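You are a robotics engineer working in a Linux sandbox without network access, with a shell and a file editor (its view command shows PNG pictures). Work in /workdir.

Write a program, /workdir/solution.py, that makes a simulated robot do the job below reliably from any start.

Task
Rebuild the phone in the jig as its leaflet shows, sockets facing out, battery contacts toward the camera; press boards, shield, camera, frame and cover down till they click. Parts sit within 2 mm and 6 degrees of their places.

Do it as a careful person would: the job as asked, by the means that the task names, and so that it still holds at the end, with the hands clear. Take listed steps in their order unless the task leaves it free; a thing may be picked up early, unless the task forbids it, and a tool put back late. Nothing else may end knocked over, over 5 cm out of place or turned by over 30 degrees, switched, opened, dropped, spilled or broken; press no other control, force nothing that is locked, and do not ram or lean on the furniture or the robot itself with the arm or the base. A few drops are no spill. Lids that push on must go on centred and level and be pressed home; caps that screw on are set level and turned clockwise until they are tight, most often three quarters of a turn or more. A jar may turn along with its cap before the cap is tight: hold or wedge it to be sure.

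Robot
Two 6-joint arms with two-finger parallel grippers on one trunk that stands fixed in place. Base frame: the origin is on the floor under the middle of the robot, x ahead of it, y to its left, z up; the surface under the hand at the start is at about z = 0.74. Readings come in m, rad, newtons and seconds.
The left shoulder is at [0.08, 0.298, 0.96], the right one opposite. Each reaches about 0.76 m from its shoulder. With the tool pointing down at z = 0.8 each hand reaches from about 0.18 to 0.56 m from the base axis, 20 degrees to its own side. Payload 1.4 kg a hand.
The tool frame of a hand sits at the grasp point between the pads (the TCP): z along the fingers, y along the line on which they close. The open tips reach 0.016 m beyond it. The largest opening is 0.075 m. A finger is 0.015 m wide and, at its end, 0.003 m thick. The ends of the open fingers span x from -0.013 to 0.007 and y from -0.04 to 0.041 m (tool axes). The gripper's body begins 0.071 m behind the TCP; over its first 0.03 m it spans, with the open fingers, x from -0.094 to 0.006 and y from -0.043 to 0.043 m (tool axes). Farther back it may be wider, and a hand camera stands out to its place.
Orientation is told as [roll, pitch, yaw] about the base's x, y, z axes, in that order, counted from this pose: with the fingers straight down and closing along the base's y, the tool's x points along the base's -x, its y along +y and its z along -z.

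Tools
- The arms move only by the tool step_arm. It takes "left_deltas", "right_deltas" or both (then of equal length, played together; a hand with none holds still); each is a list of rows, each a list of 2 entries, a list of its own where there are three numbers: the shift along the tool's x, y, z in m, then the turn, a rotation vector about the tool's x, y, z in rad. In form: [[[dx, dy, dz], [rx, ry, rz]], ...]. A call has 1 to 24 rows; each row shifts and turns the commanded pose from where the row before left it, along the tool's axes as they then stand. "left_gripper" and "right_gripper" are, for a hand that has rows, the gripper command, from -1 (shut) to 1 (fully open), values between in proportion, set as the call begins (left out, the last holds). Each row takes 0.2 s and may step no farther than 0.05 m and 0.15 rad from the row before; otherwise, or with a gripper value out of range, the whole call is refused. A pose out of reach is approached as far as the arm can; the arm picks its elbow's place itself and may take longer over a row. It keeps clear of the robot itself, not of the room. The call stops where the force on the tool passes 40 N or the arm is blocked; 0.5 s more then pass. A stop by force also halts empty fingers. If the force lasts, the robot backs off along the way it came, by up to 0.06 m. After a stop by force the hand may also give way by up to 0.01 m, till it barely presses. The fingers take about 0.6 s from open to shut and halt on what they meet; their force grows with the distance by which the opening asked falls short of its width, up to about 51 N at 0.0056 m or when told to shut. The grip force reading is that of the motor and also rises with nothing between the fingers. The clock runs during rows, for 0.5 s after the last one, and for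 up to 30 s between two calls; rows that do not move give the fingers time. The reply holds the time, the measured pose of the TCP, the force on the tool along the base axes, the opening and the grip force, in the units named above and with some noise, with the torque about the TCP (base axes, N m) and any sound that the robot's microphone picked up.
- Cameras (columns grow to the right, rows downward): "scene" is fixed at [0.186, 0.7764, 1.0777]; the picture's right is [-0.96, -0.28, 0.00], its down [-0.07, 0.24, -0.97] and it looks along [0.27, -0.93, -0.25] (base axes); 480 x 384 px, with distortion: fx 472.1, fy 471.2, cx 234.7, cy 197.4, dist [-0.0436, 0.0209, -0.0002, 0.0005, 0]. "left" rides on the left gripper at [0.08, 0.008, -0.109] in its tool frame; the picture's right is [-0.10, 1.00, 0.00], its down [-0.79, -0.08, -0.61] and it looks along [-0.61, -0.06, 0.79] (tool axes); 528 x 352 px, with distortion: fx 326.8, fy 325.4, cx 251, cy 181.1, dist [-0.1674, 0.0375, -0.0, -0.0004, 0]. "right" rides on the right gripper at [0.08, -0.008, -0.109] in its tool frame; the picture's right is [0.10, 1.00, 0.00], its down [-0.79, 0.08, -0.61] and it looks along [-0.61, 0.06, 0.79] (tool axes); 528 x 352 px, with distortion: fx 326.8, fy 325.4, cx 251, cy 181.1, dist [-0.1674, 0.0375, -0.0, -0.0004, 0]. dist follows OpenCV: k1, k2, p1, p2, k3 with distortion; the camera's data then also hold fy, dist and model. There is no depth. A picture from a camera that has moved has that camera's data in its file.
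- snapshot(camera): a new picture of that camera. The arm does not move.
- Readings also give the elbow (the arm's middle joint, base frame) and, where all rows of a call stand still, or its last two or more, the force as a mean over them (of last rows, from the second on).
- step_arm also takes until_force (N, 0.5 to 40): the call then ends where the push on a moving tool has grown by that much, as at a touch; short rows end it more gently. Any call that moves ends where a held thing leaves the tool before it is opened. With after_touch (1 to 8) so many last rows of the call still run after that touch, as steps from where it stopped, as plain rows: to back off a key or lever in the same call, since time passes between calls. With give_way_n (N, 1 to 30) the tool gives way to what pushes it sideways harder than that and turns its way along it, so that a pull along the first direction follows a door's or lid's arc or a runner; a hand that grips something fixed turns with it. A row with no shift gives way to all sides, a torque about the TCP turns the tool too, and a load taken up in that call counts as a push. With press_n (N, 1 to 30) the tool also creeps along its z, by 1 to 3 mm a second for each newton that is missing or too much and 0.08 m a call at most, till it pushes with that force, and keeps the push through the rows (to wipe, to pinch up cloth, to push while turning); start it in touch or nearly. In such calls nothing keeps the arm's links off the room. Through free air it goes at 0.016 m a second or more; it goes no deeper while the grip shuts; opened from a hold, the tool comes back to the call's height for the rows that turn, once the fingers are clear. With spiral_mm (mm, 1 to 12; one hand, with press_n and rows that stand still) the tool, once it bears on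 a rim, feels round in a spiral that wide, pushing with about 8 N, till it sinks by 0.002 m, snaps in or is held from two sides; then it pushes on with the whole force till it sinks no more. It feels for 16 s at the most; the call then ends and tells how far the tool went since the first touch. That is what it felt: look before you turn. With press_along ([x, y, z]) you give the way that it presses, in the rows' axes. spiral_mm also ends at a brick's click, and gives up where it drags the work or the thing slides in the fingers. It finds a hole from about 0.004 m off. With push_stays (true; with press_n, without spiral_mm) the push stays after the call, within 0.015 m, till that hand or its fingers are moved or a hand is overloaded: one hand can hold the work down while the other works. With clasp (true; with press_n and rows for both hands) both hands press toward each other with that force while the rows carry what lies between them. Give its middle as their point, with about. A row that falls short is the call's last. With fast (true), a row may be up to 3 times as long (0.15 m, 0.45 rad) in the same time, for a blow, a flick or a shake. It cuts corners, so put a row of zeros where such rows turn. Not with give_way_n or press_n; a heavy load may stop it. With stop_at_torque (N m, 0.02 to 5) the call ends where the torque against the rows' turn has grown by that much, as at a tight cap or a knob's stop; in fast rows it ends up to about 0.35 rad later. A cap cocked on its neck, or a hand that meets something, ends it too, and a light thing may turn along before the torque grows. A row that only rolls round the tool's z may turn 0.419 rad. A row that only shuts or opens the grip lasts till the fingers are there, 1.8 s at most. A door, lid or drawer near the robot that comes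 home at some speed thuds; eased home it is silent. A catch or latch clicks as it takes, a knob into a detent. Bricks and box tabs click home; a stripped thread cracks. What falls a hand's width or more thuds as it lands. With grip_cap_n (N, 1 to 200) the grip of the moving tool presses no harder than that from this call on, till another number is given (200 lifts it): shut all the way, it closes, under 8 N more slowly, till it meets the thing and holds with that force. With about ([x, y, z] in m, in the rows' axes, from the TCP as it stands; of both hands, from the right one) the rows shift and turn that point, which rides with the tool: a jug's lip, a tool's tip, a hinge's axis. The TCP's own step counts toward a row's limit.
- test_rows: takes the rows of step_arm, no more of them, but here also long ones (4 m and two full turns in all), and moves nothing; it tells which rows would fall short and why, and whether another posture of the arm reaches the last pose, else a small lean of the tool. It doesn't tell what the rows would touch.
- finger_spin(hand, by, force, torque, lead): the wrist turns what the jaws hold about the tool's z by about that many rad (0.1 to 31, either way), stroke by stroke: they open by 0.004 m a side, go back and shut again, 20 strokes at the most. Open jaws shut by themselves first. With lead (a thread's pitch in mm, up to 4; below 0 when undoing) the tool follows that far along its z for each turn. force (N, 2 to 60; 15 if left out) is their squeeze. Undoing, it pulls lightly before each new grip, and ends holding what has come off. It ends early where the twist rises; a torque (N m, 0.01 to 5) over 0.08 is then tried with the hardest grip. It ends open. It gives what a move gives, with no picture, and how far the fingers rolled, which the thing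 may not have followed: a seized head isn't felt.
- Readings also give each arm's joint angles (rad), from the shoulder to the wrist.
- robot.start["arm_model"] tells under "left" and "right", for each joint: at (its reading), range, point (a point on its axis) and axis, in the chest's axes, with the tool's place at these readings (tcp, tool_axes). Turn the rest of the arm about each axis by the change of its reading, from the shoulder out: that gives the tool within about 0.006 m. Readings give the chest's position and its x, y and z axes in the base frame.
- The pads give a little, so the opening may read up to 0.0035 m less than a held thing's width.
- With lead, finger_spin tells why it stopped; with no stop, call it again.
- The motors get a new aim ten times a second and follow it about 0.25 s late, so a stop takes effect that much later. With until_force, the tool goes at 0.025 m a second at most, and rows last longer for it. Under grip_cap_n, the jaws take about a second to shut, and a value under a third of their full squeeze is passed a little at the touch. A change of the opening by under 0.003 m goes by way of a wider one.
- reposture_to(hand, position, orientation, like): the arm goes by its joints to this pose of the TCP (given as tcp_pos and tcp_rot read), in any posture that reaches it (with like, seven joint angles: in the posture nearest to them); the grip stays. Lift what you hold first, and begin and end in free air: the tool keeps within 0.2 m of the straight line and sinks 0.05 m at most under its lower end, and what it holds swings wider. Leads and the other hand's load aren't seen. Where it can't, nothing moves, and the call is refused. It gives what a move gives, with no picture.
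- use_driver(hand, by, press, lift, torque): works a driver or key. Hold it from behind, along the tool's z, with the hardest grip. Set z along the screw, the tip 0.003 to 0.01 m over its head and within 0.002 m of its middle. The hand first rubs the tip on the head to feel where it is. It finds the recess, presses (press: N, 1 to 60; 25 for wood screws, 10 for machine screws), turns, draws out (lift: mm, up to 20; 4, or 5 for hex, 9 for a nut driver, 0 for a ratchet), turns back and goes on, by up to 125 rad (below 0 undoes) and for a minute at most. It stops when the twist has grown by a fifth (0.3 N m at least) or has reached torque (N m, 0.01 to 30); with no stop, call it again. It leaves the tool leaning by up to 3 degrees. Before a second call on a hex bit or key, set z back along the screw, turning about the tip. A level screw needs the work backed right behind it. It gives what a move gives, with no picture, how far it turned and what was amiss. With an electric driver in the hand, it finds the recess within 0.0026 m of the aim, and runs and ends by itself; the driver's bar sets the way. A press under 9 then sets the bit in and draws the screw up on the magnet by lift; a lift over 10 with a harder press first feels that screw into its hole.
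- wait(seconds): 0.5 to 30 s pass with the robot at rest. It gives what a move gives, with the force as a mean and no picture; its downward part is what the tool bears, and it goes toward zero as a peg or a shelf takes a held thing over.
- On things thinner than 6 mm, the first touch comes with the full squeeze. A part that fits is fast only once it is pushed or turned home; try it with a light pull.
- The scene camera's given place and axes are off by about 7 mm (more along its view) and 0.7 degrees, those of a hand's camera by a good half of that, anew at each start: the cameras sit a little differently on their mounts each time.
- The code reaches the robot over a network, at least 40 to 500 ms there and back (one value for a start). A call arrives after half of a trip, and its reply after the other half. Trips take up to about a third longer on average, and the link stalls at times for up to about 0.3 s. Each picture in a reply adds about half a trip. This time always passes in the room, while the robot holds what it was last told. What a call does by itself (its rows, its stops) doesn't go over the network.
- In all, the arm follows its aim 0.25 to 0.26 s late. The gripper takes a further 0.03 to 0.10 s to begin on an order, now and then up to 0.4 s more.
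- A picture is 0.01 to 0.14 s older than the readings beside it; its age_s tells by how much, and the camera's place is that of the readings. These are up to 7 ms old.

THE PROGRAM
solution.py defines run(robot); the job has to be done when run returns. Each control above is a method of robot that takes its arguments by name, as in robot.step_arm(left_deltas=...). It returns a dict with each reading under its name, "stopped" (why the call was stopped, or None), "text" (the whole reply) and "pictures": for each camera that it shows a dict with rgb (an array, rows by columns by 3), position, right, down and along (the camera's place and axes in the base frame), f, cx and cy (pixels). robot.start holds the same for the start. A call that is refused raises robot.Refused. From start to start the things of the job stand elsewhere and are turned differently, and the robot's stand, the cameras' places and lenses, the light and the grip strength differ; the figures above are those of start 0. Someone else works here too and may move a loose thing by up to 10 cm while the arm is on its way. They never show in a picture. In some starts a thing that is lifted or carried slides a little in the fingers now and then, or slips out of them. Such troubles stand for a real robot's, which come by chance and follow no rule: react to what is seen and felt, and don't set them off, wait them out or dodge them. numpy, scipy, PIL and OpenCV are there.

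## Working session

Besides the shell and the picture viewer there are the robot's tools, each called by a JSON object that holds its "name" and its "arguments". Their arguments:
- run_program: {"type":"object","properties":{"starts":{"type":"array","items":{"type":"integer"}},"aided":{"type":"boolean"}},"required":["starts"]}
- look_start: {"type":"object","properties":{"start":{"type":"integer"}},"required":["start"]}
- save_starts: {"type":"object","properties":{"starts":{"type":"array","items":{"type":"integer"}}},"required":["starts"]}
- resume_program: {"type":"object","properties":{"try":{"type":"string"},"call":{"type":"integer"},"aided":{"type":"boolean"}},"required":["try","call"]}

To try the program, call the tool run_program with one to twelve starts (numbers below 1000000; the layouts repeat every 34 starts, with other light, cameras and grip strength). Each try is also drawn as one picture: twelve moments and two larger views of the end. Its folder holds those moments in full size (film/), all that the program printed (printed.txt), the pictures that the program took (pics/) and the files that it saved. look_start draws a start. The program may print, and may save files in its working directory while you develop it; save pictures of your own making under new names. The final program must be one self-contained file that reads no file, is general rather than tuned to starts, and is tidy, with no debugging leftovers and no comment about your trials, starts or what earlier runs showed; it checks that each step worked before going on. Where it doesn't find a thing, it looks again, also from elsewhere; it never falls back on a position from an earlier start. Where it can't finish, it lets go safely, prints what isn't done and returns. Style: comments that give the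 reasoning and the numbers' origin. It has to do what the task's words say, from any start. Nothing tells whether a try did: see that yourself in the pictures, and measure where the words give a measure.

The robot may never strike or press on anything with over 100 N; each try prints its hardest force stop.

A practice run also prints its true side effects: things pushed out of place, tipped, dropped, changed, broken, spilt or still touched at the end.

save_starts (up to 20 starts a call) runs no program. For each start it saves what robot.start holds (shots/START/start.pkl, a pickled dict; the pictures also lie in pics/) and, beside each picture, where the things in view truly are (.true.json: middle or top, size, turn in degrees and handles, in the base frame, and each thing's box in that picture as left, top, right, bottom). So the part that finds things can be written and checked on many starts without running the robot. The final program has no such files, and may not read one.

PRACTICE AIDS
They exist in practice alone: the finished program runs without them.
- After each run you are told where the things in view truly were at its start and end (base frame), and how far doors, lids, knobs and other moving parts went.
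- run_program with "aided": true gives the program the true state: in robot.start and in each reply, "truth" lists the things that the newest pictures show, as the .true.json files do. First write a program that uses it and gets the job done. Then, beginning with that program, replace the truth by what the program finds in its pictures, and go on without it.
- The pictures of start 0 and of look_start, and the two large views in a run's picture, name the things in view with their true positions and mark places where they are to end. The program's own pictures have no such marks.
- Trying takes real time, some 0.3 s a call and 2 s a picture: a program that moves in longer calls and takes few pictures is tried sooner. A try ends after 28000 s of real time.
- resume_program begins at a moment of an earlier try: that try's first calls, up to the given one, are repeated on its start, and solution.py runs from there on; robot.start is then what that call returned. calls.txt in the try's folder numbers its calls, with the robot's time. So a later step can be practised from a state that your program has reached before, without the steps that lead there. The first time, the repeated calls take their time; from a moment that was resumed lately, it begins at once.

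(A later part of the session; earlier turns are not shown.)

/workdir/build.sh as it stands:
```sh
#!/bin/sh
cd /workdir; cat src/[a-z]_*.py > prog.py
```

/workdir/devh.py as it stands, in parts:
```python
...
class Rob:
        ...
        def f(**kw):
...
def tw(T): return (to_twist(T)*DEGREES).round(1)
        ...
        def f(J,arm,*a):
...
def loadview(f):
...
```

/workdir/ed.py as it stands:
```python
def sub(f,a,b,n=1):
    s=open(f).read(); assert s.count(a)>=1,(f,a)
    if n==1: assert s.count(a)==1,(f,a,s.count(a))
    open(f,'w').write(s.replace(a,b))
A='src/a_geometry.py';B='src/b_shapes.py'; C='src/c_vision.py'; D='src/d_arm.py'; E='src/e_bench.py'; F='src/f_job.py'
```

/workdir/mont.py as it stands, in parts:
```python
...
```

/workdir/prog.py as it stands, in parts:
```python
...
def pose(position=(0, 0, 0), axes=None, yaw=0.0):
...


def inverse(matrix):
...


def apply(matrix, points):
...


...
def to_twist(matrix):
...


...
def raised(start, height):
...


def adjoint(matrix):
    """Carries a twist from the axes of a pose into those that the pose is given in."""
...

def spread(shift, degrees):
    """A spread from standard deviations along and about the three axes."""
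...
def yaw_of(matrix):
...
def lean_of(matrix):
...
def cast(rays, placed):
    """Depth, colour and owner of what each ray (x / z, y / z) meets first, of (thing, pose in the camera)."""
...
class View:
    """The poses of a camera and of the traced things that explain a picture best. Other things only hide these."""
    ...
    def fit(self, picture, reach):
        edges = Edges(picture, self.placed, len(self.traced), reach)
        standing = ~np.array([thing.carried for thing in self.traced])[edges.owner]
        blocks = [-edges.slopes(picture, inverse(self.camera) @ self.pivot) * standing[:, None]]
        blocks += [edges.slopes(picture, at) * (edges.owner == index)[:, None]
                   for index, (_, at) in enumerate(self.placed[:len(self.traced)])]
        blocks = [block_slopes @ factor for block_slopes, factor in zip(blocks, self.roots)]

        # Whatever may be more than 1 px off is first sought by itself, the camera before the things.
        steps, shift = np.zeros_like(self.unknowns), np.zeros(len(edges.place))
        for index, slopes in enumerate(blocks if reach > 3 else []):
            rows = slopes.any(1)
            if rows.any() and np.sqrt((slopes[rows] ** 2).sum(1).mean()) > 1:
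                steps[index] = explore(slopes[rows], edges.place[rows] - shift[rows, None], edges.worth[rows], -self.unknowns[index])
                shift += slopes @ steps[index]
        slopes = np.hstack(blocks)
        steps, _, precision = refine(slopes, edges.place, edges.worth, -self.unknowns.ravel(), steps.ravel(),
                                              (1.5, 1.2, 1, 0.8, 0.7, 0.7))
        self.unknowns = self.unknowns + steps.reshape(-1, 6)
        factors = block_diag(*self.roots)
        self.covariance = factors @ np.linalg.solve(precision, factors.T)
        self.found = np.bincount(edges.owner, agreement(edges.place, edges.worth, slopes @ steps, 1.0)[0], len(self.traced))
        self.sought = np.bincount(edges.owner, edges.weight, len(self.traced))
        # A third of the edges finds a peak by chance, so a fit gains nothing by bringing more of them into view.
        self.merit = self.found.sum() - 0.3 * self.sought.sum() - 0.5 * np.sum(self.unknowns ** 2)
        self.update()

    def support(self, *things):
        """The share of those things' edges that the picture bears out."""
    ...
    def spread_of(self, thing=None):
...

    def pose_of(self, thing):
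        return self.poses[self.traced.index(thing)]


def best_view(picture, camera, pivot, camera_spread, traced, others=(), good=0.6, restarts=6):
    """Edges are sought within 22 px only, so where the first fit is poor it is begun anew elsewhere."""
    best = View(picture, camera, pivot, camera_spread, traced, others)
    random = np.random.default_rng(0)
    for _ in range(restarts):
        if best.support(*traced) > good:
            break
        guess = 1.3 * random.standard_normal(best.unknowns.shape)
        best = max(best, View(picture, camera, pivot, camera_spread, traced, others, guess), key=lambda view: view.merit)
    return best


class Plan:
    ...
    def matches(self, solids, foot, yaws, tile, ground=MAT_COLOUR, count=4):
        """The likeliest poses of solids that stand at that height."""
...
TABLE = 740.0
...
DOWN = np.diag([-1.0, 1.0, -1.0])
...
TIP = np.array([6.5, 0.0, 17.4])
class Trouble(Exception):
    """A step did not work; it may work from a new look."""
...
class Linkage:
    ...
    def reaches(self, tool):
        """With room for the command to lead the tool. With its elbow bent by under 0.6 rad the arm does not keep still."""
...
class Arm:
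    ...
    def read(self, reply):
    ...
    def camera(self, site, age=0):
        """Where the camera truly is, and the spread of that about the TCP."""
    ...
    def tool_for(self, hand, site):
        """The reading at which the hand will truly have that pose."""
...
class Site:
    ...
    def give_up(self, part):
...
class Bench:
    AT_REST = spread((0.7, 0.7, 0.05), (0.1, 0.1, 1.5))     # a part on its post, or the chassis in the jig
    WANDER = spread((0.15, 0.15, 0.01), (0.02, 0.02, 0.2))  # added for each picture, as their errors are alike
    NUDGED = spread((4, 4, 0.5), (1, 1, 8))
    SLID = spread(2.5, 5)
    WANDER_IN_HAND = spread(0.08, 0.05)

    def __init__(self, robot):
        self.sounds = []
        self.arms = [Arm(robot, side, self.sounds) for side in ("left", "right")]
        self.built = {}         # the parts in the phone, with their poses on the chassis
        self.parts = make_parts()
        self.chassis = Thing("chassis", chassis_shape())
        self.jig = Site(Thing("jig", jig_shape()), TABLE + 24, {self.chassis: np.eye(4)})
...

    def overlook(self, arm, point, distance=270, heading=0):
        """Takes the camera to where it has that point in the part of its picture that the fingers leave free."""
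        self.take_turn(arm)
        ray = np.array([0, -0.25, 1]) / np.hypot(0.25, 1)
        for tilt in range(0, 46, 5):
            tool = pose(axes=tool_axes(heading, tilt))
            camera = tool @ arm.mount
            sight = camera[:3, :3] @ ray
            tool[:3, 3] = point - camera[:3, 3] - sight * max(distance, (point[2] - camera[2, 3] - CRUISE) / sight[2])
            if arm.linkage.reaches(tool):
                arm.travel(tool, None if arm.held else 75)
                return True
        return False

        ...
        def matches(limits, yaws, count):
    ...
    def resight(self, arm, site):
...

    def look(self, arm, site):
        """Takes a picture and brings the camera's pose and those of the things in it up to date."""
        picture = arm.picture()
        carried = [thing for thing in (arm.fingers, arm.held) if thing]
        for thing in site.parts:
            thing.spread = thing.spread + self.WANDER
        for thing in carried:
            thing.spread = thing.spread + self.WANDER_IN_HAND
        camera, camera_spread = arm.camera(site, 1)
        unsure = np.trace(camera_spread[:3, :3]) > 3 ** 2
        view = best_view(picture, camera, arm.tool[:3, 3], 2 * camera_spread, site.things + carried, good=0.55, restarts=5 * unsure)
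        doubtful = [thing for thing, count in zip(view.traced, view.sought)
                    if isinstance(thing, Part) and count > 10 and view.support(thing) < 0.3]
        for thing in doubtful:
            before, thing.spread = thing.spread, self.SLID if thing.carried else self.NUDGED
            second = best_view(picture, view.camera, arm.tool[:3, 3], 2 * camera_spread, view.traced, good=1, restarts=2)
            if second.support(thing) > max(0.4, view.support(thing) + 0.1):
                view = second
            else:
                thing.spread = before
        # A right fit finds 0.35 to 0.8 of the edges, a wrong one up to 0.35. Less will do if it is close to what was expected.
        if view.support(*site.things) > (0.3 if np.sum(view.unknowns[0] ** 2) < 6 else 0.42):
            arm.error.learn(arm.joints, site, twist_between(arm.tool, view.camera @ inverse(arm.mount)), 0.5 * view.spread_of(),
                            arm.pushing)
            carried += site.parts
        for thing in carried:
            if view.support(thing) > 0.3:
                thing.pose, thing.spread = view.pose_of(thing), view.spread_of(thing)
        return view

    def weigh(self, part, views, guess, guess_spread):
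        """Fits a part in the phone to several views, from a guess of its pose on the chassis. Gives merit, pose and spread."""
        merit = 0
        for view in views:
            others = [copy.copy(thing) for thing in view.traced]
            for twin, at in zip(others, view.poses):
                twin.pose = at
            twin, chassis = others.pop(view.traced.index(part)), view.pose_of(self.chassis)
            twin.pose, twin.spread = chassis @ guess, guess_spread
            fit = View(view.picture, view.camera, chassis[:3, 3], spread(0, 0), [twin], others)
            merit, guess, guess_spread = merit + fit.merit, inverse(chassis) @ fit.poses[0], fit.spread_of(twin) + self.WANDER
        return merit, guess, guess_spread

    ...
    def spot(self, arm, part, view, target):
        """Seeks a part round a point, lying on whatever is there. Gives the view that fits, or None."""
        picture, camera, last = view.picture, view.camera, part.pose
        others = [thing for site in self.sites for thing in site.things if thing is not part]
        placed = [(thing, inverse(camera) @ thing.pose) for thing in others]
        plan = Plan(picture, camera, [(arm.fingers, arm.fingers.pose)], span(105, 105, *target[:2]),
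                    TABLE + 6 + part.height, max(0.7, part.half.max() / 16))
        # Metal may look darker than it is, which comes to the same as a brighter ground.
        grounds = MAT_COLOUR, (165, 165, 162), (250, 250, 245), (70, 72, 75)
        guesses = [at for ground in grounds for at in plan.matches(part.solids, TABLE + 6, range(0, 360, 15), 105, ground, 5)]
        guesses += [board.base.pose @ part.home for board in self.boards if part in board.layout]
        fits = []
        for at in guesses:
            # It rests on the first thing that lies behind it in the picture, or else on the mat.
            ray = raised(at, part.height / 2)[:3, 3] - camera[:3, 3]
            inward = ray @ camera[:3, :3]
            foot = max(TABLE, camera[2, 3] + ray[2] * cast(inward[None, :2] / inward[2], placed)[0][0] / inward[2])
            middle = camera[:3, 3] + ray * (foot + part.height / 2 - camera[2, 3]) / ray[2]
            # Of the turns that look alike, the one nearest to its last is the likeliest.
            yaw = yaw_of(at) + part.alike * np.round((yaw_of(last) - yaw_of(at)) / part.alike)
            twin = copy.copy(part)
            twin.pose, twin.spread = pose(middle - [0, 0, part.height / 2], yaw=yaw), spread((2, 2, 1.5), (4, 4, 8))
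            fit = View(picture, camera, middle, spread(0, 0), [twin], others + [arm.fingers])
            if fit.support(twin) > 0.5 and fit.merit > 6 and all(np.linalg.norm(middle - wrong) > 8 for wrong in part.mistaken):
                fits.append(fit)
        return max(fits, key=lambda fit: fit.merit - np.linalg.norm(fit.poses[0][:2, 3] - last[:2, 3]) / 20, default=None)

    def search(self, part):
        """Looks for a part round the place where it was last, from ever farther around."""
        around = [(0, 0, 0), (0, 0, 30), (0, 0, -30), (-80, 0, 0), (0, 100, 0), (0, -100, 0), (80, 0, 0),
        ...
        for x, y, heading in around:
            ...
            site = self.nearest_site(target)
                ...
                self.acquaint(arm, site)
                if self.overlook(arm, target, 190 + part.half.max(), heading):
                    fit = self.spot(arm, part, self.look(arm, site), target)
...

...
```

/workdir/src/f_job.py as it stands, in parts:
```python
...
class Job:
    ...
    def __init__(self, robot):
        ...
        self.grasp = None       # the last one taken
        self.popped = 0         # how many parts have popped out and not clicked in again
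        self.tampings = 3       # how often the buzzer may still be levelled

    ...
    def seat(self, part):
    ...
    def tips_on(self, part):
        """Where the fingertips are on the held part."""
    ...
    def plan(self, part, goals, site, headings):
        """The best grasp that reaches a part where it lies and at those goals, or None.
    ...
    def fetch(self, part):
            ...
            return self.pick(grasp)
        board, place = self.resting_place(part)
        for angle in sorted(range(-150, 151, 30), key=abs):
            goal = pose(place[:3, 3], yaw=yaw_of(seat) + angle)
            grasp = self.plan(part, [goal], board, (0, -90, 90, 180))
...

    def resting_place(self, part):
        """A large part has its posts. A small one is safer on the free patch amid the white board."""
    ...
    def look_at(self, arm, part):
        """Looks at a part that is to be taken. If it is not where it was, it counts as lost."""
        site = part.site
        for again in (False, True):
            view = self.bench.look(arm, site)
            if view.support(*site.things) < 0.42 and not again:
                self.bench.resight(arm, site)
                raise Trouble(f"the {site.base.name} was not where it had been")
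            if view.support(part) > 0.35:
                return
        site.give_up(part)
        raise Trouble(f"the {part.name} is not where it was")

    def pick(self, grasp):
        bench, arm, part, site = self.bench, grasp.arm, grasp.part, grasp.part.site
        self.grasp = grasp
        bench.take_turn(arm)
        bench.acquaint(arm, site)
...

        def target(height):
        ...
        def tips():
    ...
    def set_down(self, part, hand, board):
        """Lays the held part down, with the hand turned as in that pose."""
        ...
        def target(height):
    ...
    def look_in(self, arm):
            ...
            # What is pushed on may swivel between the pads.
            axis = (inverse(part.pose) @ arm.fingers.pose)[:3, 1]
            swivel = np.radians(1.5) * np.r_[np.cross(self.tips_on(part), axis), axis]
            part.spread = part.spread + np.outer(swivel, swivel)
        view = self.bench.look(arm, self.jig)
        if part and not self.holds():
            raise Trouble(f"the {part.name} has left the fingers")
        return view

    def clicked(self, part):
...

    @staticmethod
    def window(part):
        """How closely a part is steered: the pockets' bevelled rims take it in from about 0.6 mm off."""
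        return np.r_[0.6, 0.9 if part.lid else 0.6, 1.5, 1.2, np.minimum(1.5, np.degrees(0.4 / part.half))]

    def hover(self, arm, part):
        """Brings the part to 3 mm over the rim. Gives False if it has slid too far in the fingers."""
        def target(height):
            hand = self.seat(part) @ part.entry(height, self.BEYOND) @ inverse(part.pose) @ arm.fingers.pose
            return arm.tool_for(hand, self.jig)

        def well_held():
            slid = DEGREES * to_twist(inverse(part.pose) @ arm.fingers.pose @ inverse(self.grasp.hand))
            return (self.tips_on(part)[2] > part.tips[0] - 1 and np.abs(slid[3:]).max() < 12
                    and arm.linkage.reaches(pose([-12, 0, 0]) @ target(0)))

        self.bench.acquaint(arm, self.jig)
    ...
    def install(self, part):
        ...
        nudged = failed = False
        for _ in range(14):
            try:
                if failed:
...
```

View /workdir/v/m.png

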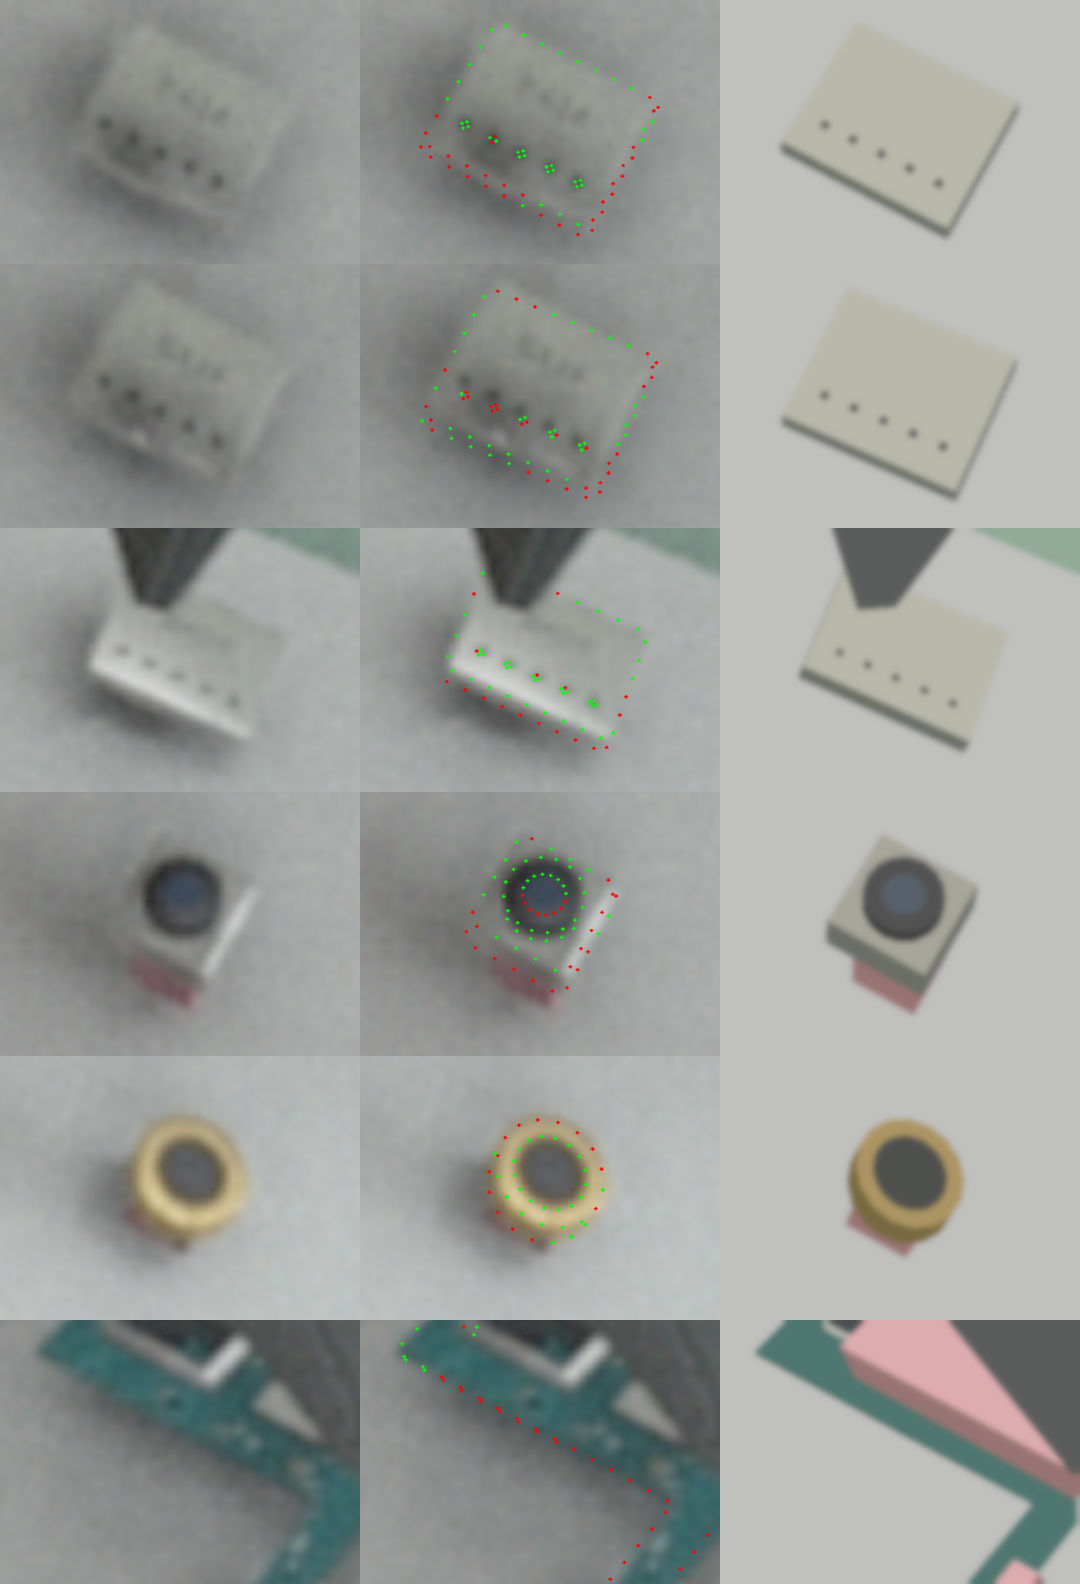

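```bash
cd /workdir; cat > e1.py <<'EOF'
from ed import *
sub(C,'''        self.merit = self.found.sum() - 0.3 * self.sought.sum() - 0.5 * np.sum(self.unknowns ** 2)
''','''        self.merits = np.r_[0, self.found - 0.3 * self.sought] - 0.5 * np.sum(self.unknowns ** 2, axis=1)
        self.merit = self.merits.sum()
''')
sub(C,'''    def pose_of(self, thing):
        return self.poses[self.traced.index(thing)]
''','''    def pose_of(self, thing):
        return self.poses[self.traced.index(thing)]

    def merit_of(self, thing):
        return self.merits[1 + self.traced.index(thing)]

    def anew(self, thing, guess, guess_spread, restarts=0):
        """Fits one thing from another guess, with all else staying as it is here."""
        twins = [copy.copy(each) for each in self.traced]
        for twin, at in zip(twins, self.poses):
            twin.pose = at
        twin = twins.pop(self.traced.index(thing))
        twin.pose, twin.spread = guess, guess_spread
        return best_view(self.picture, self.camera, self.pivot[:3, 3], spread(0, 0), [twin], twins, 0.5, restarts)
''')
sub(E,'''            others = [copy.copy(thing) for thing in view.traced]
            for twin, at in zip(others, view.poses):
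                twin.pose = at
            twin, chassis = others.pop(view.traced.index(part)), view.pose_of(self.chassis)
            twin.pose, twin.spread = chassis @ guess, guess_spread
            fit = View(view.picture, view.camera, chassis[:3, 3], spread(0, 0), [twin], others)
            merit, guess, guess_spread = merit + fit.merit, inverse(chassis) @ fit.poses[0], fit.spread_of(twin) + self.WANDER
''','''            chassis = view.pose_of(self.chassis)
            fit = view.anew(part, chassis @ guess, guess_spread)
            merit, guess, guess_spread = merit + fit.merit, inverse(chassis) @ fit.poses[0], fit.spread_of(*fit.traced) + self.WANDER
''')
EOF
python3 e1.py; ./build.sh; cat > u24.py <<'EOF'
from devh import *
import glob
def slid(p,f,at):
    A=adjoint(inverse(at)@f@pose(TIP)); return A@spread((2,0.2,2),(0.5,6,0.5))@A.T, A
res=[]
for fn in sorted(glob.glob('runs/039_start3/z/*.pkl')):
    v=loadview(fn)
    ps=[t for t in v.traced if isinstance(t,Part) and t.carried]
    if not ps: continue
    p=ps[0]; i=v.traced.index(p); f=v.pose_of([t for t in v.traced if t.name=='fingers'][0])
    m=v.found[i]-0.3*v.sought[i]-0.5*np.sum(v.unknowns[i+1]**2)
    sp0=v.roots[i+1]@v.roots[i+1].T
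    at=v.first_poses[i]; Sd,A=slid(p,f,at)
    w=v.anew(p,at,sp0+Sd,2)
    out=f'{fn[-7:-4]} {p.name[:6]:6} m{m:6.1f} n{v.sought[i]:4.0f} s{v.support(p):.2f} gain{w.merit-m:5.1f} {tw(inverse(v.pose_of(p))@w.poses[0])}'
    for d in (0.8,2,5):
        a2=at@pose([0,0,d])
        t=v.anew(p,a2,sp0); w=v.anew(p,a2,sp0+Sd,2)
        e=lambda u: np.linalg.norm(to_twist(inverse(v.pose_of(p))@u.poses[0])[:3])
        out+=f' |{d}: g{w.merit-t.merit:5.1f} e{e(t):.1f}/{e(w):.1f}'
    print(out)
EOF
python3 u24.py
```

```text
027 logic  m  36.3 n 161 s0.53 gain  2.0 [-0.  -0.7  0.1 -0.2  0.  -0.1] |0.8: g 14.9 e0.2/0.7 |2: g 65.0 e2.1/0.7 |5: g 64.4 e5.0/0.8
030 logic  m  18.1 n 164 s0.41 gain  0.6 [ 0.1  0.3 -0.   0.3 -0.1  0.2] |0.8: g 33.6 e0.6/0.4 |2: g 51.0 e2.0/0.3 |5: g 46.1 e4.9/0.3
034 logic  m  14.6 n 172 s0.39 gain -6.4 [ 0.1  0.2 -0.2 -1.7 -0.8  0.3] |0.8: g 17.3 e0.6/0.9 |2: g 40.6 e1.7/0.2 |5: g 35.8 e4.9/0.2
064 shield m   2.8 n  41 s0.37 gain  4.8 [ 0.1  0.7  0.4  3.   0.8 -0.4] |0.8: g  5.0 e0.9/0.7 |2: g 10.3 e2.0/0.6 |5: g  4.1 e5.2/6.1
069 shield m   8.7 n  40 s0.52 gain  1.2 [ 0.1 -0.8 -4.3 -3.3 -0.5  0.5] |0.8: g  8.6 e0.8/0.4 |2: g 17.5 e2.0/0.3 |5: g 14.2 e5.0/0.6
077 shield m   8.1 n  37 s0.52 gain  3.2 [ 0.  -0.3  0.3  0.7  0.6 -0.1] |0.8: g  9.8 e0.6/0.5 |2: g 16.9 e2.0/0.6 |5: g 13.9 e4.9/2.9
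083 shield m   8.7 n  34 s0.55 gain  1.2 [ 0.  -0.   0.2  0.5  0.3 -0. ] |0.8: g  9.1 e0.6/0.2 |2: g  9.1 e2.1/0.2 |5: g 12.5 e4.9/2.8
088 shield m   8.3 n  35 s0.53 gain  0.9 [-0.   0.1  0.3  2.1  0.1  0. ] |0.8: g  6.5 e0.7/0.3 |2: g 15.4 e2.0/0.4 |5: g 13.2 e5.0/3.4
183 camera m  21.1 n  46 s0.75 gain  2.8 [-0.  -0.8 -0.1 -2.7  0.2  0. ] |0.8: g 17.2 e0.5/0.9 |2: g 28.5 e2.2/0.9 |5: g 28.8 e5.1/1.1
186 camera m  21.8 n  48 s0.75 gain  2.9 [-0.  -0.7  0.2  0.8 -0.  -0. ] |0.8: g 17.2 e0.5/0.8 |2: g 29.7 e1.9/1.0 |5: g 32.3 e4.9/1.3
190 camera m  20.3 n  46 s0.74 gain  0.8 [ 0.   0.1  0.1 -0.1  0.   0.1] |0.8: g 15.6 e0.6/0.1 |2: g 26.8 e1.9/0.1 |5: g 28.4 e4.9/0.4
196 camera m  18.1 n  39 s0.75 gain  0.2 [-0.  -0.5  0.1  0.  -0.   0. ] |0.8: g 18.4 e0.7/0.6 |2: g 24.8 e2.0/0.8 |5: g 25.8 e5.0/1.1
244 buzzer m  12.9 n  32 s0.69 gain  1.6 [ 0.  -0.2  0.2  2.2  0.1  0. ] |0.8: g  9.2 e0.6/0.5 |2: g 17.6 e2.0/0.8 |5: g 16.3 e5.0/1.5
248 buzzer m  10.8 n  33 s0.61 gain  1.0 [ 0.  -0.5  0.3  2.1 -0.   0.1] |0.8: g  9.8 e0.7/0.8 |2: g 16.5 e2.0/1.1 |5: g 11.6 e5.0/1.9
253 buzzer m  14.3 n  33 s0.72 gain  0.8 [-0.  -0.2 -0.  -1.2  0.1 -0. ] |0.8: g 17.9 e0.8/0.4 |2: g 17.4 e2.1/0.8 |5: g  4.1 e5.1/5.6
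257 buzzer m  12.3 n  27 s0.73 gain  0.5 [ 0.   0.4 -0.2 -0.3  0.  -0. ] |0.8: g 14.8 e0.8/0.2 |2: g 16.2 e2.1/0.2 |5: g  6.9 e5.0/6.8
281 earpho m   7.3 n  26 s0.57 gain  0.2 [-0.  -0.4  0.1  0.3 -0.  -0. ] |0.8: g 10.7 e0.7/0.6 |2: g  6.7 e2.0/0.8 |5: g 12.0 e5.0/1.3
285 earpho m   8.7 n  26 s0.61 gain -0.7 [-0.  -0.5  0.1  0.   0.  -0. ] |0.8: g 11.8 e0.7/0.6 |2: g  8.0 e2.0/0.8 |5: g 12.2 e5.0/1.2
296 earpho m   9.2 n  26 s0.63 gain -0.3 [-0.  -0.4  0.1  0.   0.  -0. ] |0.8: g 13.3 e0.8/0.5 |2: g  9.4 e2.0/0.7 |5: g 13.5 e5.0/1.0
307 earpho m   6.7 n  26 s0.54 gain  0.7 [-0.  -0.5  0.1  0.3 -0.  -0. ] |0.8: g 11.7 e0.8/0.7 |2: g  8.0 e2.0/0.8 |5: g 11.5 e5.0/1.2
309 earpho m   8.6 n  26 s0.61 gain  1.3 [-0.  -0.4  0.1  0.2 -0.  -0. ] |0.8: g 14.0 e0.8/0.5 |2: g 10.5 e2.0/0.7 |5: g 14.3 e5.0/1.1
315 earpho m   7.5 n  24 s0.59 gain -0.2 [-0.  0.  0. -0.  0. -0.] |0.8: g 11.7 e0.8/0.1 |2: g  6.1 e2.0/0.3 |5: g 11.7 e5.0/0.6
320 earpho m   3.4 n  26 s0.42 gain  0.6 [-0.  -0.2  0.   0.3 -0.  -0. ] |0.8: g  6.1 e0.8/2.0 |2: g  5.2 e2.0/0.4 |5: g  4.7 e5.0/2.3
322 earpho m   6.3 n  27 s0.51 gain  0.4 [-0.  -0.1  0.   0.   0.  -0. ] |0.8: g 11.0 e0.7/0.3 |2: g 10.1 e2.0/0.5 |5: g  3.5 e5.0/7.2
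324 earpho m  -2.1 n  25 s0.21 gain  0.1 [ 0.  -0.  -0.1 -1.   0.   0. ] |0.8: g  4.7 e0.8/0.1 |2: g  3.3 e2.0/0.4 |5: g  4.2 e5.0/6.2
330 earpho m   6.7 n  25 s0.55 gain  0.7 [-0.  -0.2 -0.   0.2 -0.   0. ] |0.8: g 12.3 e0.8/0.3 |2: g  6.4 e2.0/0.3 |5: g 10.6 e5.0/0.9
338 earpho m   5.4 n  25 s0.49 gain -0.4 [ 0.   0.1 -0.  -0.2 -0.   0. ] |0.8: g  9.9 e0.8/0.0 |2: g  0.3 e2.0/1.8 |5: g  6.0 e5.0/2.1
344 earpho m   2.9 n  18 s0.44 gain -0.1 [ 0.  -0.   0.  -0.1 -0.   0. ] |0.8: g  6.1 e0.8/1.7 |2: g  1.3 e2.0/2.0 |5: g  8.6 e5.0/2.4
348 earpho m   3.5 n  17 s0.48 gain  2.3 [-0.   0.  -0.1  0.7 -0.   0. ] |0.8: g  6.1 e0.8/1.6 |2: g -0.8 e2.0/1.9 |5: g  8.0 e5.0/2.1
372 port b m   6.3 n  68 s0.42 gain  7.7 [-0.   0.4  0.  -0.  -0.7  0.3] |0.8: g  1.6 e0.5/0.3 |2: g 22.6 e1.6/0.2 |5: g 14.3 e5.0/0.7
379 port b m  28.5 n  73 s0.69 gain  1.1 [ 0.   0.2 -0.   0.1 -0.2  0. ] |0.8: g 18.7 e0.5/0.1 |2: g 38.6 e1.9/0.1 |5: g 34.5 e5.0/0.7
385 port b m  21.2 n  70 s0.60 gain  0.6 [-0.  -0.3  0.2 -0.1 -0.2  0.1] |0.8: g 22.9 e0.6/0.5 |2: g 34.8 e2.0/0.7 |5: g 33.1 e5.0/1.3
391 port b m  19.1 n  73 s0.56 gain  2.3 [ 0.   0.1  0.  -0.4 -0.1  0.1] |0.8: g  9.2 e0.5/0.2 |2: g 31.9 e1.9/0.3 |5: g 34.7 e4.9/0.7
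416 speake m  15.1 n  61 s0.54 gain  8.8 [-0.  -0.8  1.2  8.4  0.1  0.1] |0.8: g 13.6 e0.6/1.5 |2: g 33.7 e1.9/1.7 |5: g 35.4 e5.0/2.2
419 speake m  18.5 n  51 s0.65 gain  0.8 [-0.  -0.7  0.3  0.5  0.1 -0. ] |0.8: g 23.4 e0.6/1.0 |2: g 24.2 e2.0/1.4 |5: g  9.4 e5.0/3.4
429 speake m  15.9 n  47 s0.63 gain -0.1 [-0.  -0.1  0.1  0.4 -0.   0. ] |0.8: g 21.7 e0.7/0.4 |2: g 25.1 e2.0/0.7 |5: g  4.3 e5.0/4.3
435 speake m  12.9 n  43 s0.59 gain  0.5 [ 0.  -0.2  0.1  0.1  0.   0. ] |0.8: g 16.3 e0.7/0.5 |2: g 19.1 e1.9/0.8 |5: g 17.8 e5.0/1.7
441 speake m  16.3 n  42 s0.67 gain  0.0 [ 0.  -0.1  0.   0.2 -0.   0. ] |0.8: g 21.6 e0.7/0.4 |2: g 21.9 e2.1/0.8 |5: g 21.0 e5.0/1.7
447 speake m  17.4 n  42 s0.70 gain -0.0 [-0.  -0.  -0.  -0.1 -0.  -0. ] |0.8: g 21.3 e0.8/0.3 |2: g 21.6 e2.0/0.6 |5: g 20.8 e5.0/1.5
453 speake m  12.2 n  40 s0.59 gain -0.0 [ 0.  -0.1  0.   0.1 -0.   0. ] |0.8: g 15.9 e0.8/0.3 |2: g 18.3 e2.0/0.7 |5: g 13.7 e5.0/1.7
458 speake m  16.1 n  41 s0.67 gain -0.0 [ 0.  -0.1  0.  -0.1 -0.   0. ] |0.8: g 22.2 e0.8/0.3 |2: g 23.9 e2.1/0.7 |5: g 21.7 e5.0/1.7
484 frame  m  74.5 n 303 s0.55 gain  0.9 [ 0.1 -0.4  0.2 -0.1  0.   0. ] |0.8: g  6.7 e0.4/0.5 |2: g 51.0 e1.9/0.5 |5: g121.0 e5.1/0.7
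488 frame  m 101.5 n 268 s0.68 gain  0.7 [-0.   0.1 -0.1  0.   0.   0. ] |0.8: g 35.4 e0.3/0.1 |2: g167.9 e2.0/0.1 |5: g142.8 e5.1/0.0
499 frame  m  99.3 n 287 s0.64 gain  0.4 [-0.  -0.   0.   0.  -0.   0.1] |0.8: g 34.6 e0.3/0.0 |2: g171.3 e1.9/0.0 |5: g116.3 e5.2/0.1
506 frame  m 102.5 n 286 s0.66 gain  0.3 [-0.  -0.1  0.1 -0.   0.   0. ] |0.8: g 33.7 e0.3/0.1 |2: g119.9 e1.3/0.1 |5: g124.3 e3.4/0.2
513 frame  m 113.4 n 285 s0.70 gain  0.7 [-0.  -0.1  0.  -0.   0.   0. ] |0.8: g 36.4 e0.3/0.1 |2: g130.2 e1.3/0.1 |5: g146.6 e3.2/0.1
520 frame  m 120.0 n 285 s0.72 gain  0.4 [-0. -0.  0. -0. -0.  0.] |0.8: g 34.2 e0.3/0.1 |2: g135.9 e1.3/0.1 |5: g151.6 e3.3/0.1
528 frame  m 130.2 n 288 s0.75 gain  2.2 [-0.  -0.1  0.1 -0.   0.1  0. ] |0.8: g 34.7 e0.3/0.1 |2: g 98.5 e3.5/0.2 |5: g166.9 e3.2/0.2
536 frame  m 138.8 n 288 s0.78 gain  1.4 [-0.1 -0.   0.  -0.   0.1  0.1] |0.8: g 51.9 e0.6/0.1 |2: g 97.9 e3.6/0.1 |5: g176.7 e3.3/0.1
544 frame  m 140.9 n 290 s0.79 gain  5.6 [-0.1  0.   0.   0.   0.2  0.2] |0.8: g 30.8 e0.4/0.1 |2: g158.7 e1.2/0.1 |5: g183.2 e3.2/0.1
607 batter m  87.4 n 163 s0.83 gain  1.8 [-0.3 -0.   0.2 -0.1  0.1 -0.1] |0.8: g  7.4 e0.4/0.4 |2: g 98.7 e1.7/0.4 |5: g114.5 e4.9/0.5
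613 batter m  70.2 n 161 s0.73 gain  0.5 [-0.1 -0.   0.1 -0.1  0.1 -0. ] |0.8: g 29.1 e0.4/0.2 |2: g 82.0 e1.9/0.2 |5: g100.8 e4.9/0.3
616 batter m  67.6 n 160 s0.72 gain -0.1 [-0.1 -0.   0.1 -0.1  0.1 -0. ] |0.8: g 30.7 e0.4/0.2 |2: g 79.9 e1.9/0.2 |5: g 97.5 e5.0/0.3
632 batter m  98.5 n 184 s0.83 gain  3.3 [ 0.  -0.5  0.3 -0.1 -0.1 -0.1] |0.8: g  9.8 e0.3/0.6 |2: g 76.1 e1.2/0.6 |5: g145.4 e5.1/0.7
635 batter m  85.4 n 183 s0.76 gain  1.0 [ 0.  -0.4  0.2 -0.1 -0.1 -0.1] |0.8: g 39.8 e0.3/0.4 |2: g125.4 e1.9/0.5 |5: g129.1 e4.9/0.6
640 batter m  80.8 n 179 s0.75 gain  3.9 [ 0.3 -2.   1.  -0.4  0.1  0.2] |0.8: g 41.1 e0.3/2.3 |2: g128.2 e2.0/2.4 |5: g127.5 e5.0/2.5
646 batter m  78.1 n 183 s0.72 gain  2.0 [ 0.1 -0.6  0.3 -0.1 -0.  -0.1] |0.8: g 58.6 e0.7/0.7 |2: g 85.7 e2.1/0.7 |5: g123.0 e4.9/0.8
652 batter m  75.7 n 180 s0.72 gain  0.7 [ 0.  -0.3  0.1 -0.1 -0.  -0.1] |0.8: g 62.0 e0.7/0.5 |2: g 89.0 e1.8/0.9 |5: g114.9 e5.0/1.2
658 batter m  78.4 n 180 s0.73 gain  0.6 [ 0.  -0.3  0.2 -0.1  0.  -0. ] |0.8: g 63.6 e0.7/0.4 |2: g 90.3 e1.8/0.4 |5: g115.5 e4.9/0.7
664 batter m  77.2 n 180 s0.72 gain  1.1 [ 0.  -0.3  0.1 -0.1  0.   0. ] |0.8: g 60.2 e0.7/0.4 |2: g 89.8 e1.8/0.4 |5: g120.4 e4.9/1.6
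670 batter m  82.3 n 182 s0.75 gain  1.3 [ 0.1 -0.5  0.3 -0.1 -0.  -0. ] |0.8: g 61.5 e0.7/0.6 |2: g 89.9 e2.1/0.7 |5: g123.4 e4.9/0.8
676 batter m 100.3 n 173 s0.88 gain -0.4 [ 0.1 -0.8  0.5 -0.2  0.1  0. ] |0.8: g 38.6 e0.5/1.0 |2: g109.6 e1.8/1.0 |5: g139.4 e4.9/1.1
682 batter m  85.9 n 145 s0.89 gain  2.2 [-0.1 -1.4  0.7 -0.3 -0.  -0.2] |0.8: g 48.0 e0.5/1.6 |2: g117.8 e1.9/1.6 |5: g119.0 e5.0/1.7
719 cover  m  53.8 n 131 s0.71 gain  3.3 [ 0.  -0.4  0.2 -0.1 -0.   0. ] |0.8: g  7.5 e0.3/0.5 |2: g 35.7 e1.7/0.5 |5: g 84.5 e4.9/0.5
723 cover  m  42.7 n 132 s0.62 gain  2.5 [ 0.  -0.3  0.1 -0.1 -0.   0. ] |0.8: g 48.9 e0.6/0.3 |2: g 67.8 e1.9/0.3 |5: g 74.8 e5.0/0.4
734 cover  m  11.4 n 132 s0.38 gain  7.7 [-0.  -1.9  0.1  0.4  0.1  0. ] |0.8: g 26.5 e0.7/1.6 |2: g 44.1 e2.0/0.7 |5: g 38.3 e5.0/0.8
749 cover  m  22.8 n 133 s0.47 gain  3.4 [ 0.1 -0.6  0.3 -0.2 -0.1  0.2] |0.8: g 12.4 e0.5/0.7 |2: g 25.7 e1.3/0.7 |5: g 37.9 e3.3/0.8
756 cover  m  30.9 n 134 s0.53 gain  1.9 [ 0.1 -0.4  0.2 -0.1 -0.1  0.1] |0.8: g 14.0 e0.4/0.5 |2: g 27.7 e1.2/0.5 |5: g 41.8 e3.3/0.6
764 cover  m  30.5 n 134 s0.53 gain  2.5 [ 0.1 -0.5  0.3 -0.1 -0.1  0.1] |0.8: g 12.6 e0.4/0.6 |2: g 25.9 e1.2/0.6 |5: g 39.3 e3.3/0.6
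772 cover  m  25.3 n 133 s0.49 gain  7.8 [-0.2 -3.9 -0.5  1.8 -0.  -0.2] |0.8: g 12.9 e0.4/4.0 |2: g 27.7 e1.2/4.3 |5: g 34.1 e3.3/0.5
780 cover  m  60.4 n 140 s0.74 gain  2.6 [-0.  -0.1  0.1 -0.   0.   0.1] |0.8: g 22.2 e0.4/0.1 |2: g 56.0 e1.2/0.2 |5: g 65.8 e3.3/0.3
```

```bash
cd /workdir; cat > e1.py <<'EOF'
from ed import *
s=open(E).read()
i=s.index('        doubtful = [thing'); j=s.index('        # A right fit finds')
s=s[:i]+'''        for index, part in enumerate(view.traced):
            if isinstance(part, Part) and view.sought[index] > 10 and (part.carried or view.support(part) < 0.3):
                wider = part.spread + (self.slide(arm, self.SLID) if part.carried else self.NUDGED)
                second = view.anew(part, part.pose, wider, 2)
                # If the part has not moved, the wider spread alone gains up to about 2 and 0.04 for each point.
                if second.merit > view.merit_of(part) + 2.5 + 0.05 * second.sought[0] and second.support(*second.traced) > 0.4:
                    guess = view.unknowns.copy()
                    part.spread, guess[1 + index] = wider, second.unknowns[1]
                    view = View(picture, camera, arm.tool[:3, 3], 2 * camera_spread, view.traced, guess=guess)
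'''+s[j:]
open(E,'w').write(s)
sub(E,'''    SLID = spread(2.5, 5)
''','''    SLID = spread((0.2, 1, 2.5), (8, 0.5, 0.5))     # x is the line on which the fingers close
''')
sub(E,'''    def look(self, arm, site):
''','''    @staticmethod
    def slide(arm, at_tips):
        """Carries a spread from the fingertips, with x across them and z upright, to the held part."""
        hand = inverse(arm.held.pose) @ arm.fingers.pose
        carry = adjoint(pose(apply(hand, TIP), yaw=np.degrees(np.arctan2(hand[1, 1], hand[0, 1]))))
        return carry @ at_tips @ carry.T

    def look(self, arm, site):
''')
sub(F,'''            axis = (inverse(part.pose) @ arm.fingers.pose)[:3, 1]
            swivel = np.radians(1.5) * np.r_[np.cross(self.tips_on(part), axis), axis]
            part.spread = part.spread + np.outer(swivel, swivel)
''','''            part.spread = part.spread + self.bench.slide(arm, spread(0, (1.5, 0, 0)))
''')
# search
sub(E,'''        guesses = [at for ground in grounds for at in plan.matches(part.solids, TABLE + 6, range(0, 360, 15), 105, ground, 5)]
        guesses += [board.base.pose @ part.home for board in self.boards if part in board.layout]
        fits = []
        for at in guesses:
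            # It rests on the first thing that lies behind it in the picture, or else on the mat.
            ray = raised(at, part.height / 2)[:3, 3] - camera[:3, 3]
            inward = ray @ camera[:3, :3]
            foot = max(TABLE, camera[2, 3] + ray[2] * cast(inward[None, :2] / inward[2], placed)[0][0] / inward[2])
            middle = camera[:3, 3] + ray * (foot + part.height / 2 - camera[2, 3]) / ray[2]
            # Of the turns that look alike, the one nearest to its last is the likeliest.
            yaw = yaw_of(at) + part.alike * np.round((yaw_of(last) - yaw_of(at)) / part.alike)
            twin = copy.copy(part)
            twin.pose, twin.spread = pose(middle - [0, 0, part.height / 2], yaw=yaw), spread((2, 2, 1.5), (4, 4, 8))
            fit = View(picture, camera, middle, spread(0, 0), [twin], others + [arm.fingers])
            if fit.support(twin) > 0.5 and fit.merit > 6 and all(np.linalg.norm(middle - wrong) > 8 for wrong in part.mistaken):
                fits.append(fit)
        return max(fits, key=lambda fit: fit.merit - np.linalg.norm(fit.poses[0][:2, 3] - last[:2, 3]) / 20, default=None)
''','''        guesses = [board.base.pose @ part.home for board in self.boards if part in board.layout]
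        for at in (at for ground in grounds for at in plan.matches(part.solids, TABLE + 6, range(0, 360, 15), 105, ground, 4)):
            # It rests on the highest thing that lies behind it in the picture, or else on the mat.
            points = apply(inverse(camera) @ at, part.corners[::3] * [0.6, 0.6, 0] + [*(0.4 * np.array(part.hold)), 0])
            behind = apply(camera, points * (cast(points[:, :2] / points[:, 2:], placed)[0] / points[:, 2])[:, None])
            foot = max(TABLE, np.percentile(behind[:, 2], 85))
            ray = raised(at, part.height)[:3, 3] - camera[:3, 3]
            top = camera[:3, 3] + ray * (foot + part.height - camera[2, 3]) / ray[2]
            guesses += [pose([*top[:2], foot], yaw=yaw) for yaw in (yaw_of(at), yaw_of(last))]

        best, most = None, 2
        for at in guesses:
            # Of the turns that look alike, the one nearest to its last is the likeliest.
            twin = copy.copy(part)
            twin.pose = pose(at[:3, 3], yaw=yaw_of(at) + part.alike * np.round((yaw_of(last) - yaw_of(at)) / part.alike))
            twin.spread = spread((2, 2, 1.5), (4, 4, 8))
            fit = View(picture, camera, at[:3, 3], spread(0, 0), [twin], others + [arm.fingers])
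            apart = np.linalg.norm([at[:2, 3] - place[:2, 3] for place in [last] + part.mistaken], axis=1)
            score = fit.merit - apart[0] / 30 - 8 * np.sum(apart[1:] < 10)
            if fit.support(twin) > 0.4 and score > most:
                best, most = fit, score
        return best
''')
sub(E,'if self.overlook(arm, target, 190 + part.half.max(), heading):','if self.overlook(arm, target, 170 + part.half.max(), heading, 0 if x or y else 20):')
sub(E,'''    def overlook(self, arm, point, distance=270, heading=0):''','''    def overlook(self, arm, point, distance=270, heading=0, least_tilt=0):''')
sub(E,'for tilt in range(0, 46, 5):','for tilt in range(least_tilt, 46, 5):')
sub(F,'''        site = part.site
        for again in (False, True):
            view = self.bench.look(arm, site)
            if view.support(*site.things) < 0.42 and not again:
                self.bench.resight(arm, site)
                raise Trouble(f"the {site.base.name} was not where it had been")
            if view.support(part) > 0.35:
                return
        site.give_up(part)
''','''        site, fix = part.site, part.site.fix
        for _ in range(2):
            view = self.bench.look(arm, site)
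            if view.support(part) > 0.33 and view.support(*site.things) > 0.4:
                return
        if view.support(*site.things) <= 0.4:
            self.bench.resight(arm, site)
            if site.fix is not fix:
                raise Trouble(f"the {site.base.name} has been moved")
        site.give_up(part)
        part.mistaken.append(part.pose)
''')
sub(F,'''        board, place = self.resting_place(part)
        self.set_down(part, pose(place[:3, 3], yaw=yaw_of(self.seat(part))) @ self.grasp.hand, board)
''','''        """It is laid as it is to go into the phone, but a long part rather as its posts stand."""
        arm, (board, place) = self.grasp.arm, self.resting_place(part)
        hands = [at @ self.grasp.hand for at in (pose(place[:3, 3], yaw=yaw_of(self.seat(part))), place)]
        hands = [hand for hand in hands if arm.linkage.reaches(arm.tool_for(hand, board))] or hands[:1]
        self.set_down(part, hands[-1 if part.half.max() > 25 else 0], board)
''')
sub(F,'''            return (self.tips_on(part)[2] > part.tips[0] - 1 and np.abs(slid[3:]).max() < 12
                    and arm.linkage.reaches(pose([-12, 0, 0]) @ target(0)))
''','''            return (self.tips_on(part)[2] > part.tips[0] - 1 and np.abs(slid[3:]).max() < 12 and self.unseen < 3
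                    and lean_of(target(0) @ pose(axes=DOWN)) < 58 and arm.linkage.reaches(pose([-12, 0, 0]) @ target(0)))
''')
sub(F,'''            raise Trouble(f"the {part.name} has left the fingers")
        return view
''','''            raise Trouble(f"the {part.name} has left the fingers")
        self.unseen = self.unseen + 1 if part and view.support(part) < 0.25 else 0
''')
sub(F,'''        self.popped = 0 ''','''        self.unseen = 0         # in how many pictures running the held part has not been made out
        self.popped = 0 ''')
sub(F,'''        self.grasp = grasp
''','''        self.grasp, self.unseen = grasp, 0
''')
sub(F,'for _ in range(14):\n            try:','for _ in range(24):\n            try:')
EOF
python3 e1.py; ./build.sh; python3 u22.py; grep -n "look_in" src/f_job.py | head -20
```

```text
346 shield 4.1s last [501. 184. 792.] -126 None
346 earphone socket 4.2s last [497. 290. 754.] -124 (array([497. , 290.3, 753.3]), -124, 3, '16.4 0.70')
346 logic board 4.8s last [535. 251. 754.] -124 (array([535.1, 251.4, 754.2]), -124, 1, '31.5 0.52')
348 shield 4.7s last [501. 184. 792.] -126 None
52 camera 4.2s last [470. 254. 799.] -126 (array([546.5, 250.3, 757.1]), -126, 2, '9.5 0.54')
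52 shield 4.4s last [503. 177. 752.] -124 None
52 buzzer 4.5s last [443. 211. 754.] -124 (array([442.7, 210.7, 753.2]), -124, 3, '5.6 0.47')
52 port board 6.3s last [451. 304. 754.] -124 (array([450.9, 304.1, 753.6]), -124, 1, '19.8 0.53')
123 camera 5.0s last [524. 129. 807.] -96 (array([528.9, 148.2, 739.7]), -85, 1, '15.1 0.70')
236 speaker 4.8s last [413. 256. 796.] -125 (array([414.6, 251.3, 752.9]), -124, 1, '31.8 0.84')
236 buzzer 5.0s last [443. 211. 754.] -124 (array([443. , 210.6, 753.1]), -125, 1, '10.8 0.67')
296 speaker 4.9s last [470.  92. 804.] -94 (array([464.4, 128.7, 740.6]), -176, 0, '29.2 0.89')
387 earphone socket 4.1s last [560.  59. 818.] -94 (array([560. ,  57.7, 767.9]), -95, 4, '12.2 0.70')
442 battery 4.9s last [320. -80. 793.] -27 (array([337.1, -91.1, 753. ]), -23, 0, '78.5 0.91')
508 frame 6.6s last [432. -86. 795.] -117 (array([453.6, -84.7, 751.3]), -114, 3, '130.3 0.73')
210:    def look_in(self, arm):
252:        self.look_in(arm)
257:        self.look_in(arm)
263:            self.look_in(arm)
284:            self.look_in(arm)
438:        self.look_in(arm)
443:                self.look_in(arm)
```

```bash
cd /workdir; sed -i "s/for ck,k,name in .*/for ck,k,name in [(50,52,'camera'),(50,52,'shield'),(344,346,'shield')]:/" u23.py; python3 u23.py
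```

```text
52 camera
   0 [ 0. -0.  0.  0.  0.  0.] -> [-0.9  1.2  0.2 -2.7 -0.4 -0.5] 10.6 0.52 n48
   other best [(np.float64(9.5), np.float64(0.54)), (np.float64(9.5), np.float64(0.54)), (np.float64(9.5), np.float64(0.54))]
52 shield
   0 [0. 0. 0. 0. 0. 0.] -> [-0.4 -0.2 -0.1  2.1  1.3  1.2] 7.7 0.56 n29
   other best [(np.float64(1.0), np.float64(0.59)), (np.float64(1.4), np.float64(0.61)), (np.float64(4.9), np.float64(0.53))]
346 shield
   0 [0. 0. 0. 0. 0. 0.] -> [-1.  -1.5 -0.4 -0.5 -0.9  0.3] 0.4 0.31 n42
   9 [ -8.   -3.6  -6.4   0.    0.  -25.7] -> [ -9.5  -3.3  -6.1  -0.1  -0.3 -20.7] -2.3 0.23 n29
   10 [-8.  -3.6 -6.4  0.   0.  -1.3] -> [-8.1 -1.9 -6.1 -2.2 -1.5  6.8] -3.5 0.22 n33
   13 [-9.3 -2.8 -6.4  0.   0.   4.3] -> [-8.7 -1.9 -6.4 -1.1 -0.7  9.2] -2.4 0.23 n32
   14 [-9.3 -2.8 -6.4  0.   0.  -1.3] -> [-9.  -4.1 -6.7  0.2  0.5 -4.1] -1.2 0.25 n22
   15 [ -7.8  -2.6  -6.4   0.    0.  -55.7] -> [ -9.   -1.9  -6.    0.2   0.6 -57.2] -1.3 0.26 n30
   16 [-7.8 -2.6 -6.4  0.   0.  -1.3] -> [-8.4 -0.9 -6.  -1.1 -0.2 -0.3] -2.9 0.22 n33
   17 [ -6.2  -4.9  -6.4   0.    0.  -10.7] -> [ -7.8  -4.3  -6.1  -0.   -0.5 -10.3] -1.7 0.24 n28
   18 [-6.2 -4.9 -6.4  0.   0.  -1.3] -> [-5.1 -3.5 -6.2  0.1 -0.1  1.5] -2.3 0.23 n28
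   19 [ -5.9  -6.7  -2.8   0.    0.  -10.7] -> [-7.6 -5.6 -2.3  0.4  0.1 -7.9] -3.6 0.20 n31
   20 [-5.9 -6.7 -2.8  0.   0.  -1.3] -> [-7.8 -5.7 -2.4 -0.3 -0.1 -4.5] -2.8 0.23 n31
   21 [-5.2 -5.1 -6.4  0.   0.  19.3] -> [-6.1 -3.2 -5.8  0.2 -0.5 25.2] -3.8 0.20 n30
   22 [-5.2 -5.1 -6.4  0.   0.  -1.3] -> [-5.  -3.6 -6.1  0.1 -0.1  1.4] -2.4 0.22 n29
   23 [-4.5 -7.7 -0.7  0.   0.  19.3] -> [-4.9 -5.4 -0.2 -0.5 -0.4 25.8] -5.4 0.18 n36
   24 [-4.5 -7.7 -0.7  0.   0.  -1.3] -> [-6.5 -6.  -0.1 -0.8 -0.1  1.7] -2.6 0.25 n36
   other best [(np.float64(-2.7), np.float64(0.22)), (np.float64(-2.7), np.float64(0.22)), (np.float64(-1.2), np.float64(0.26))]
```

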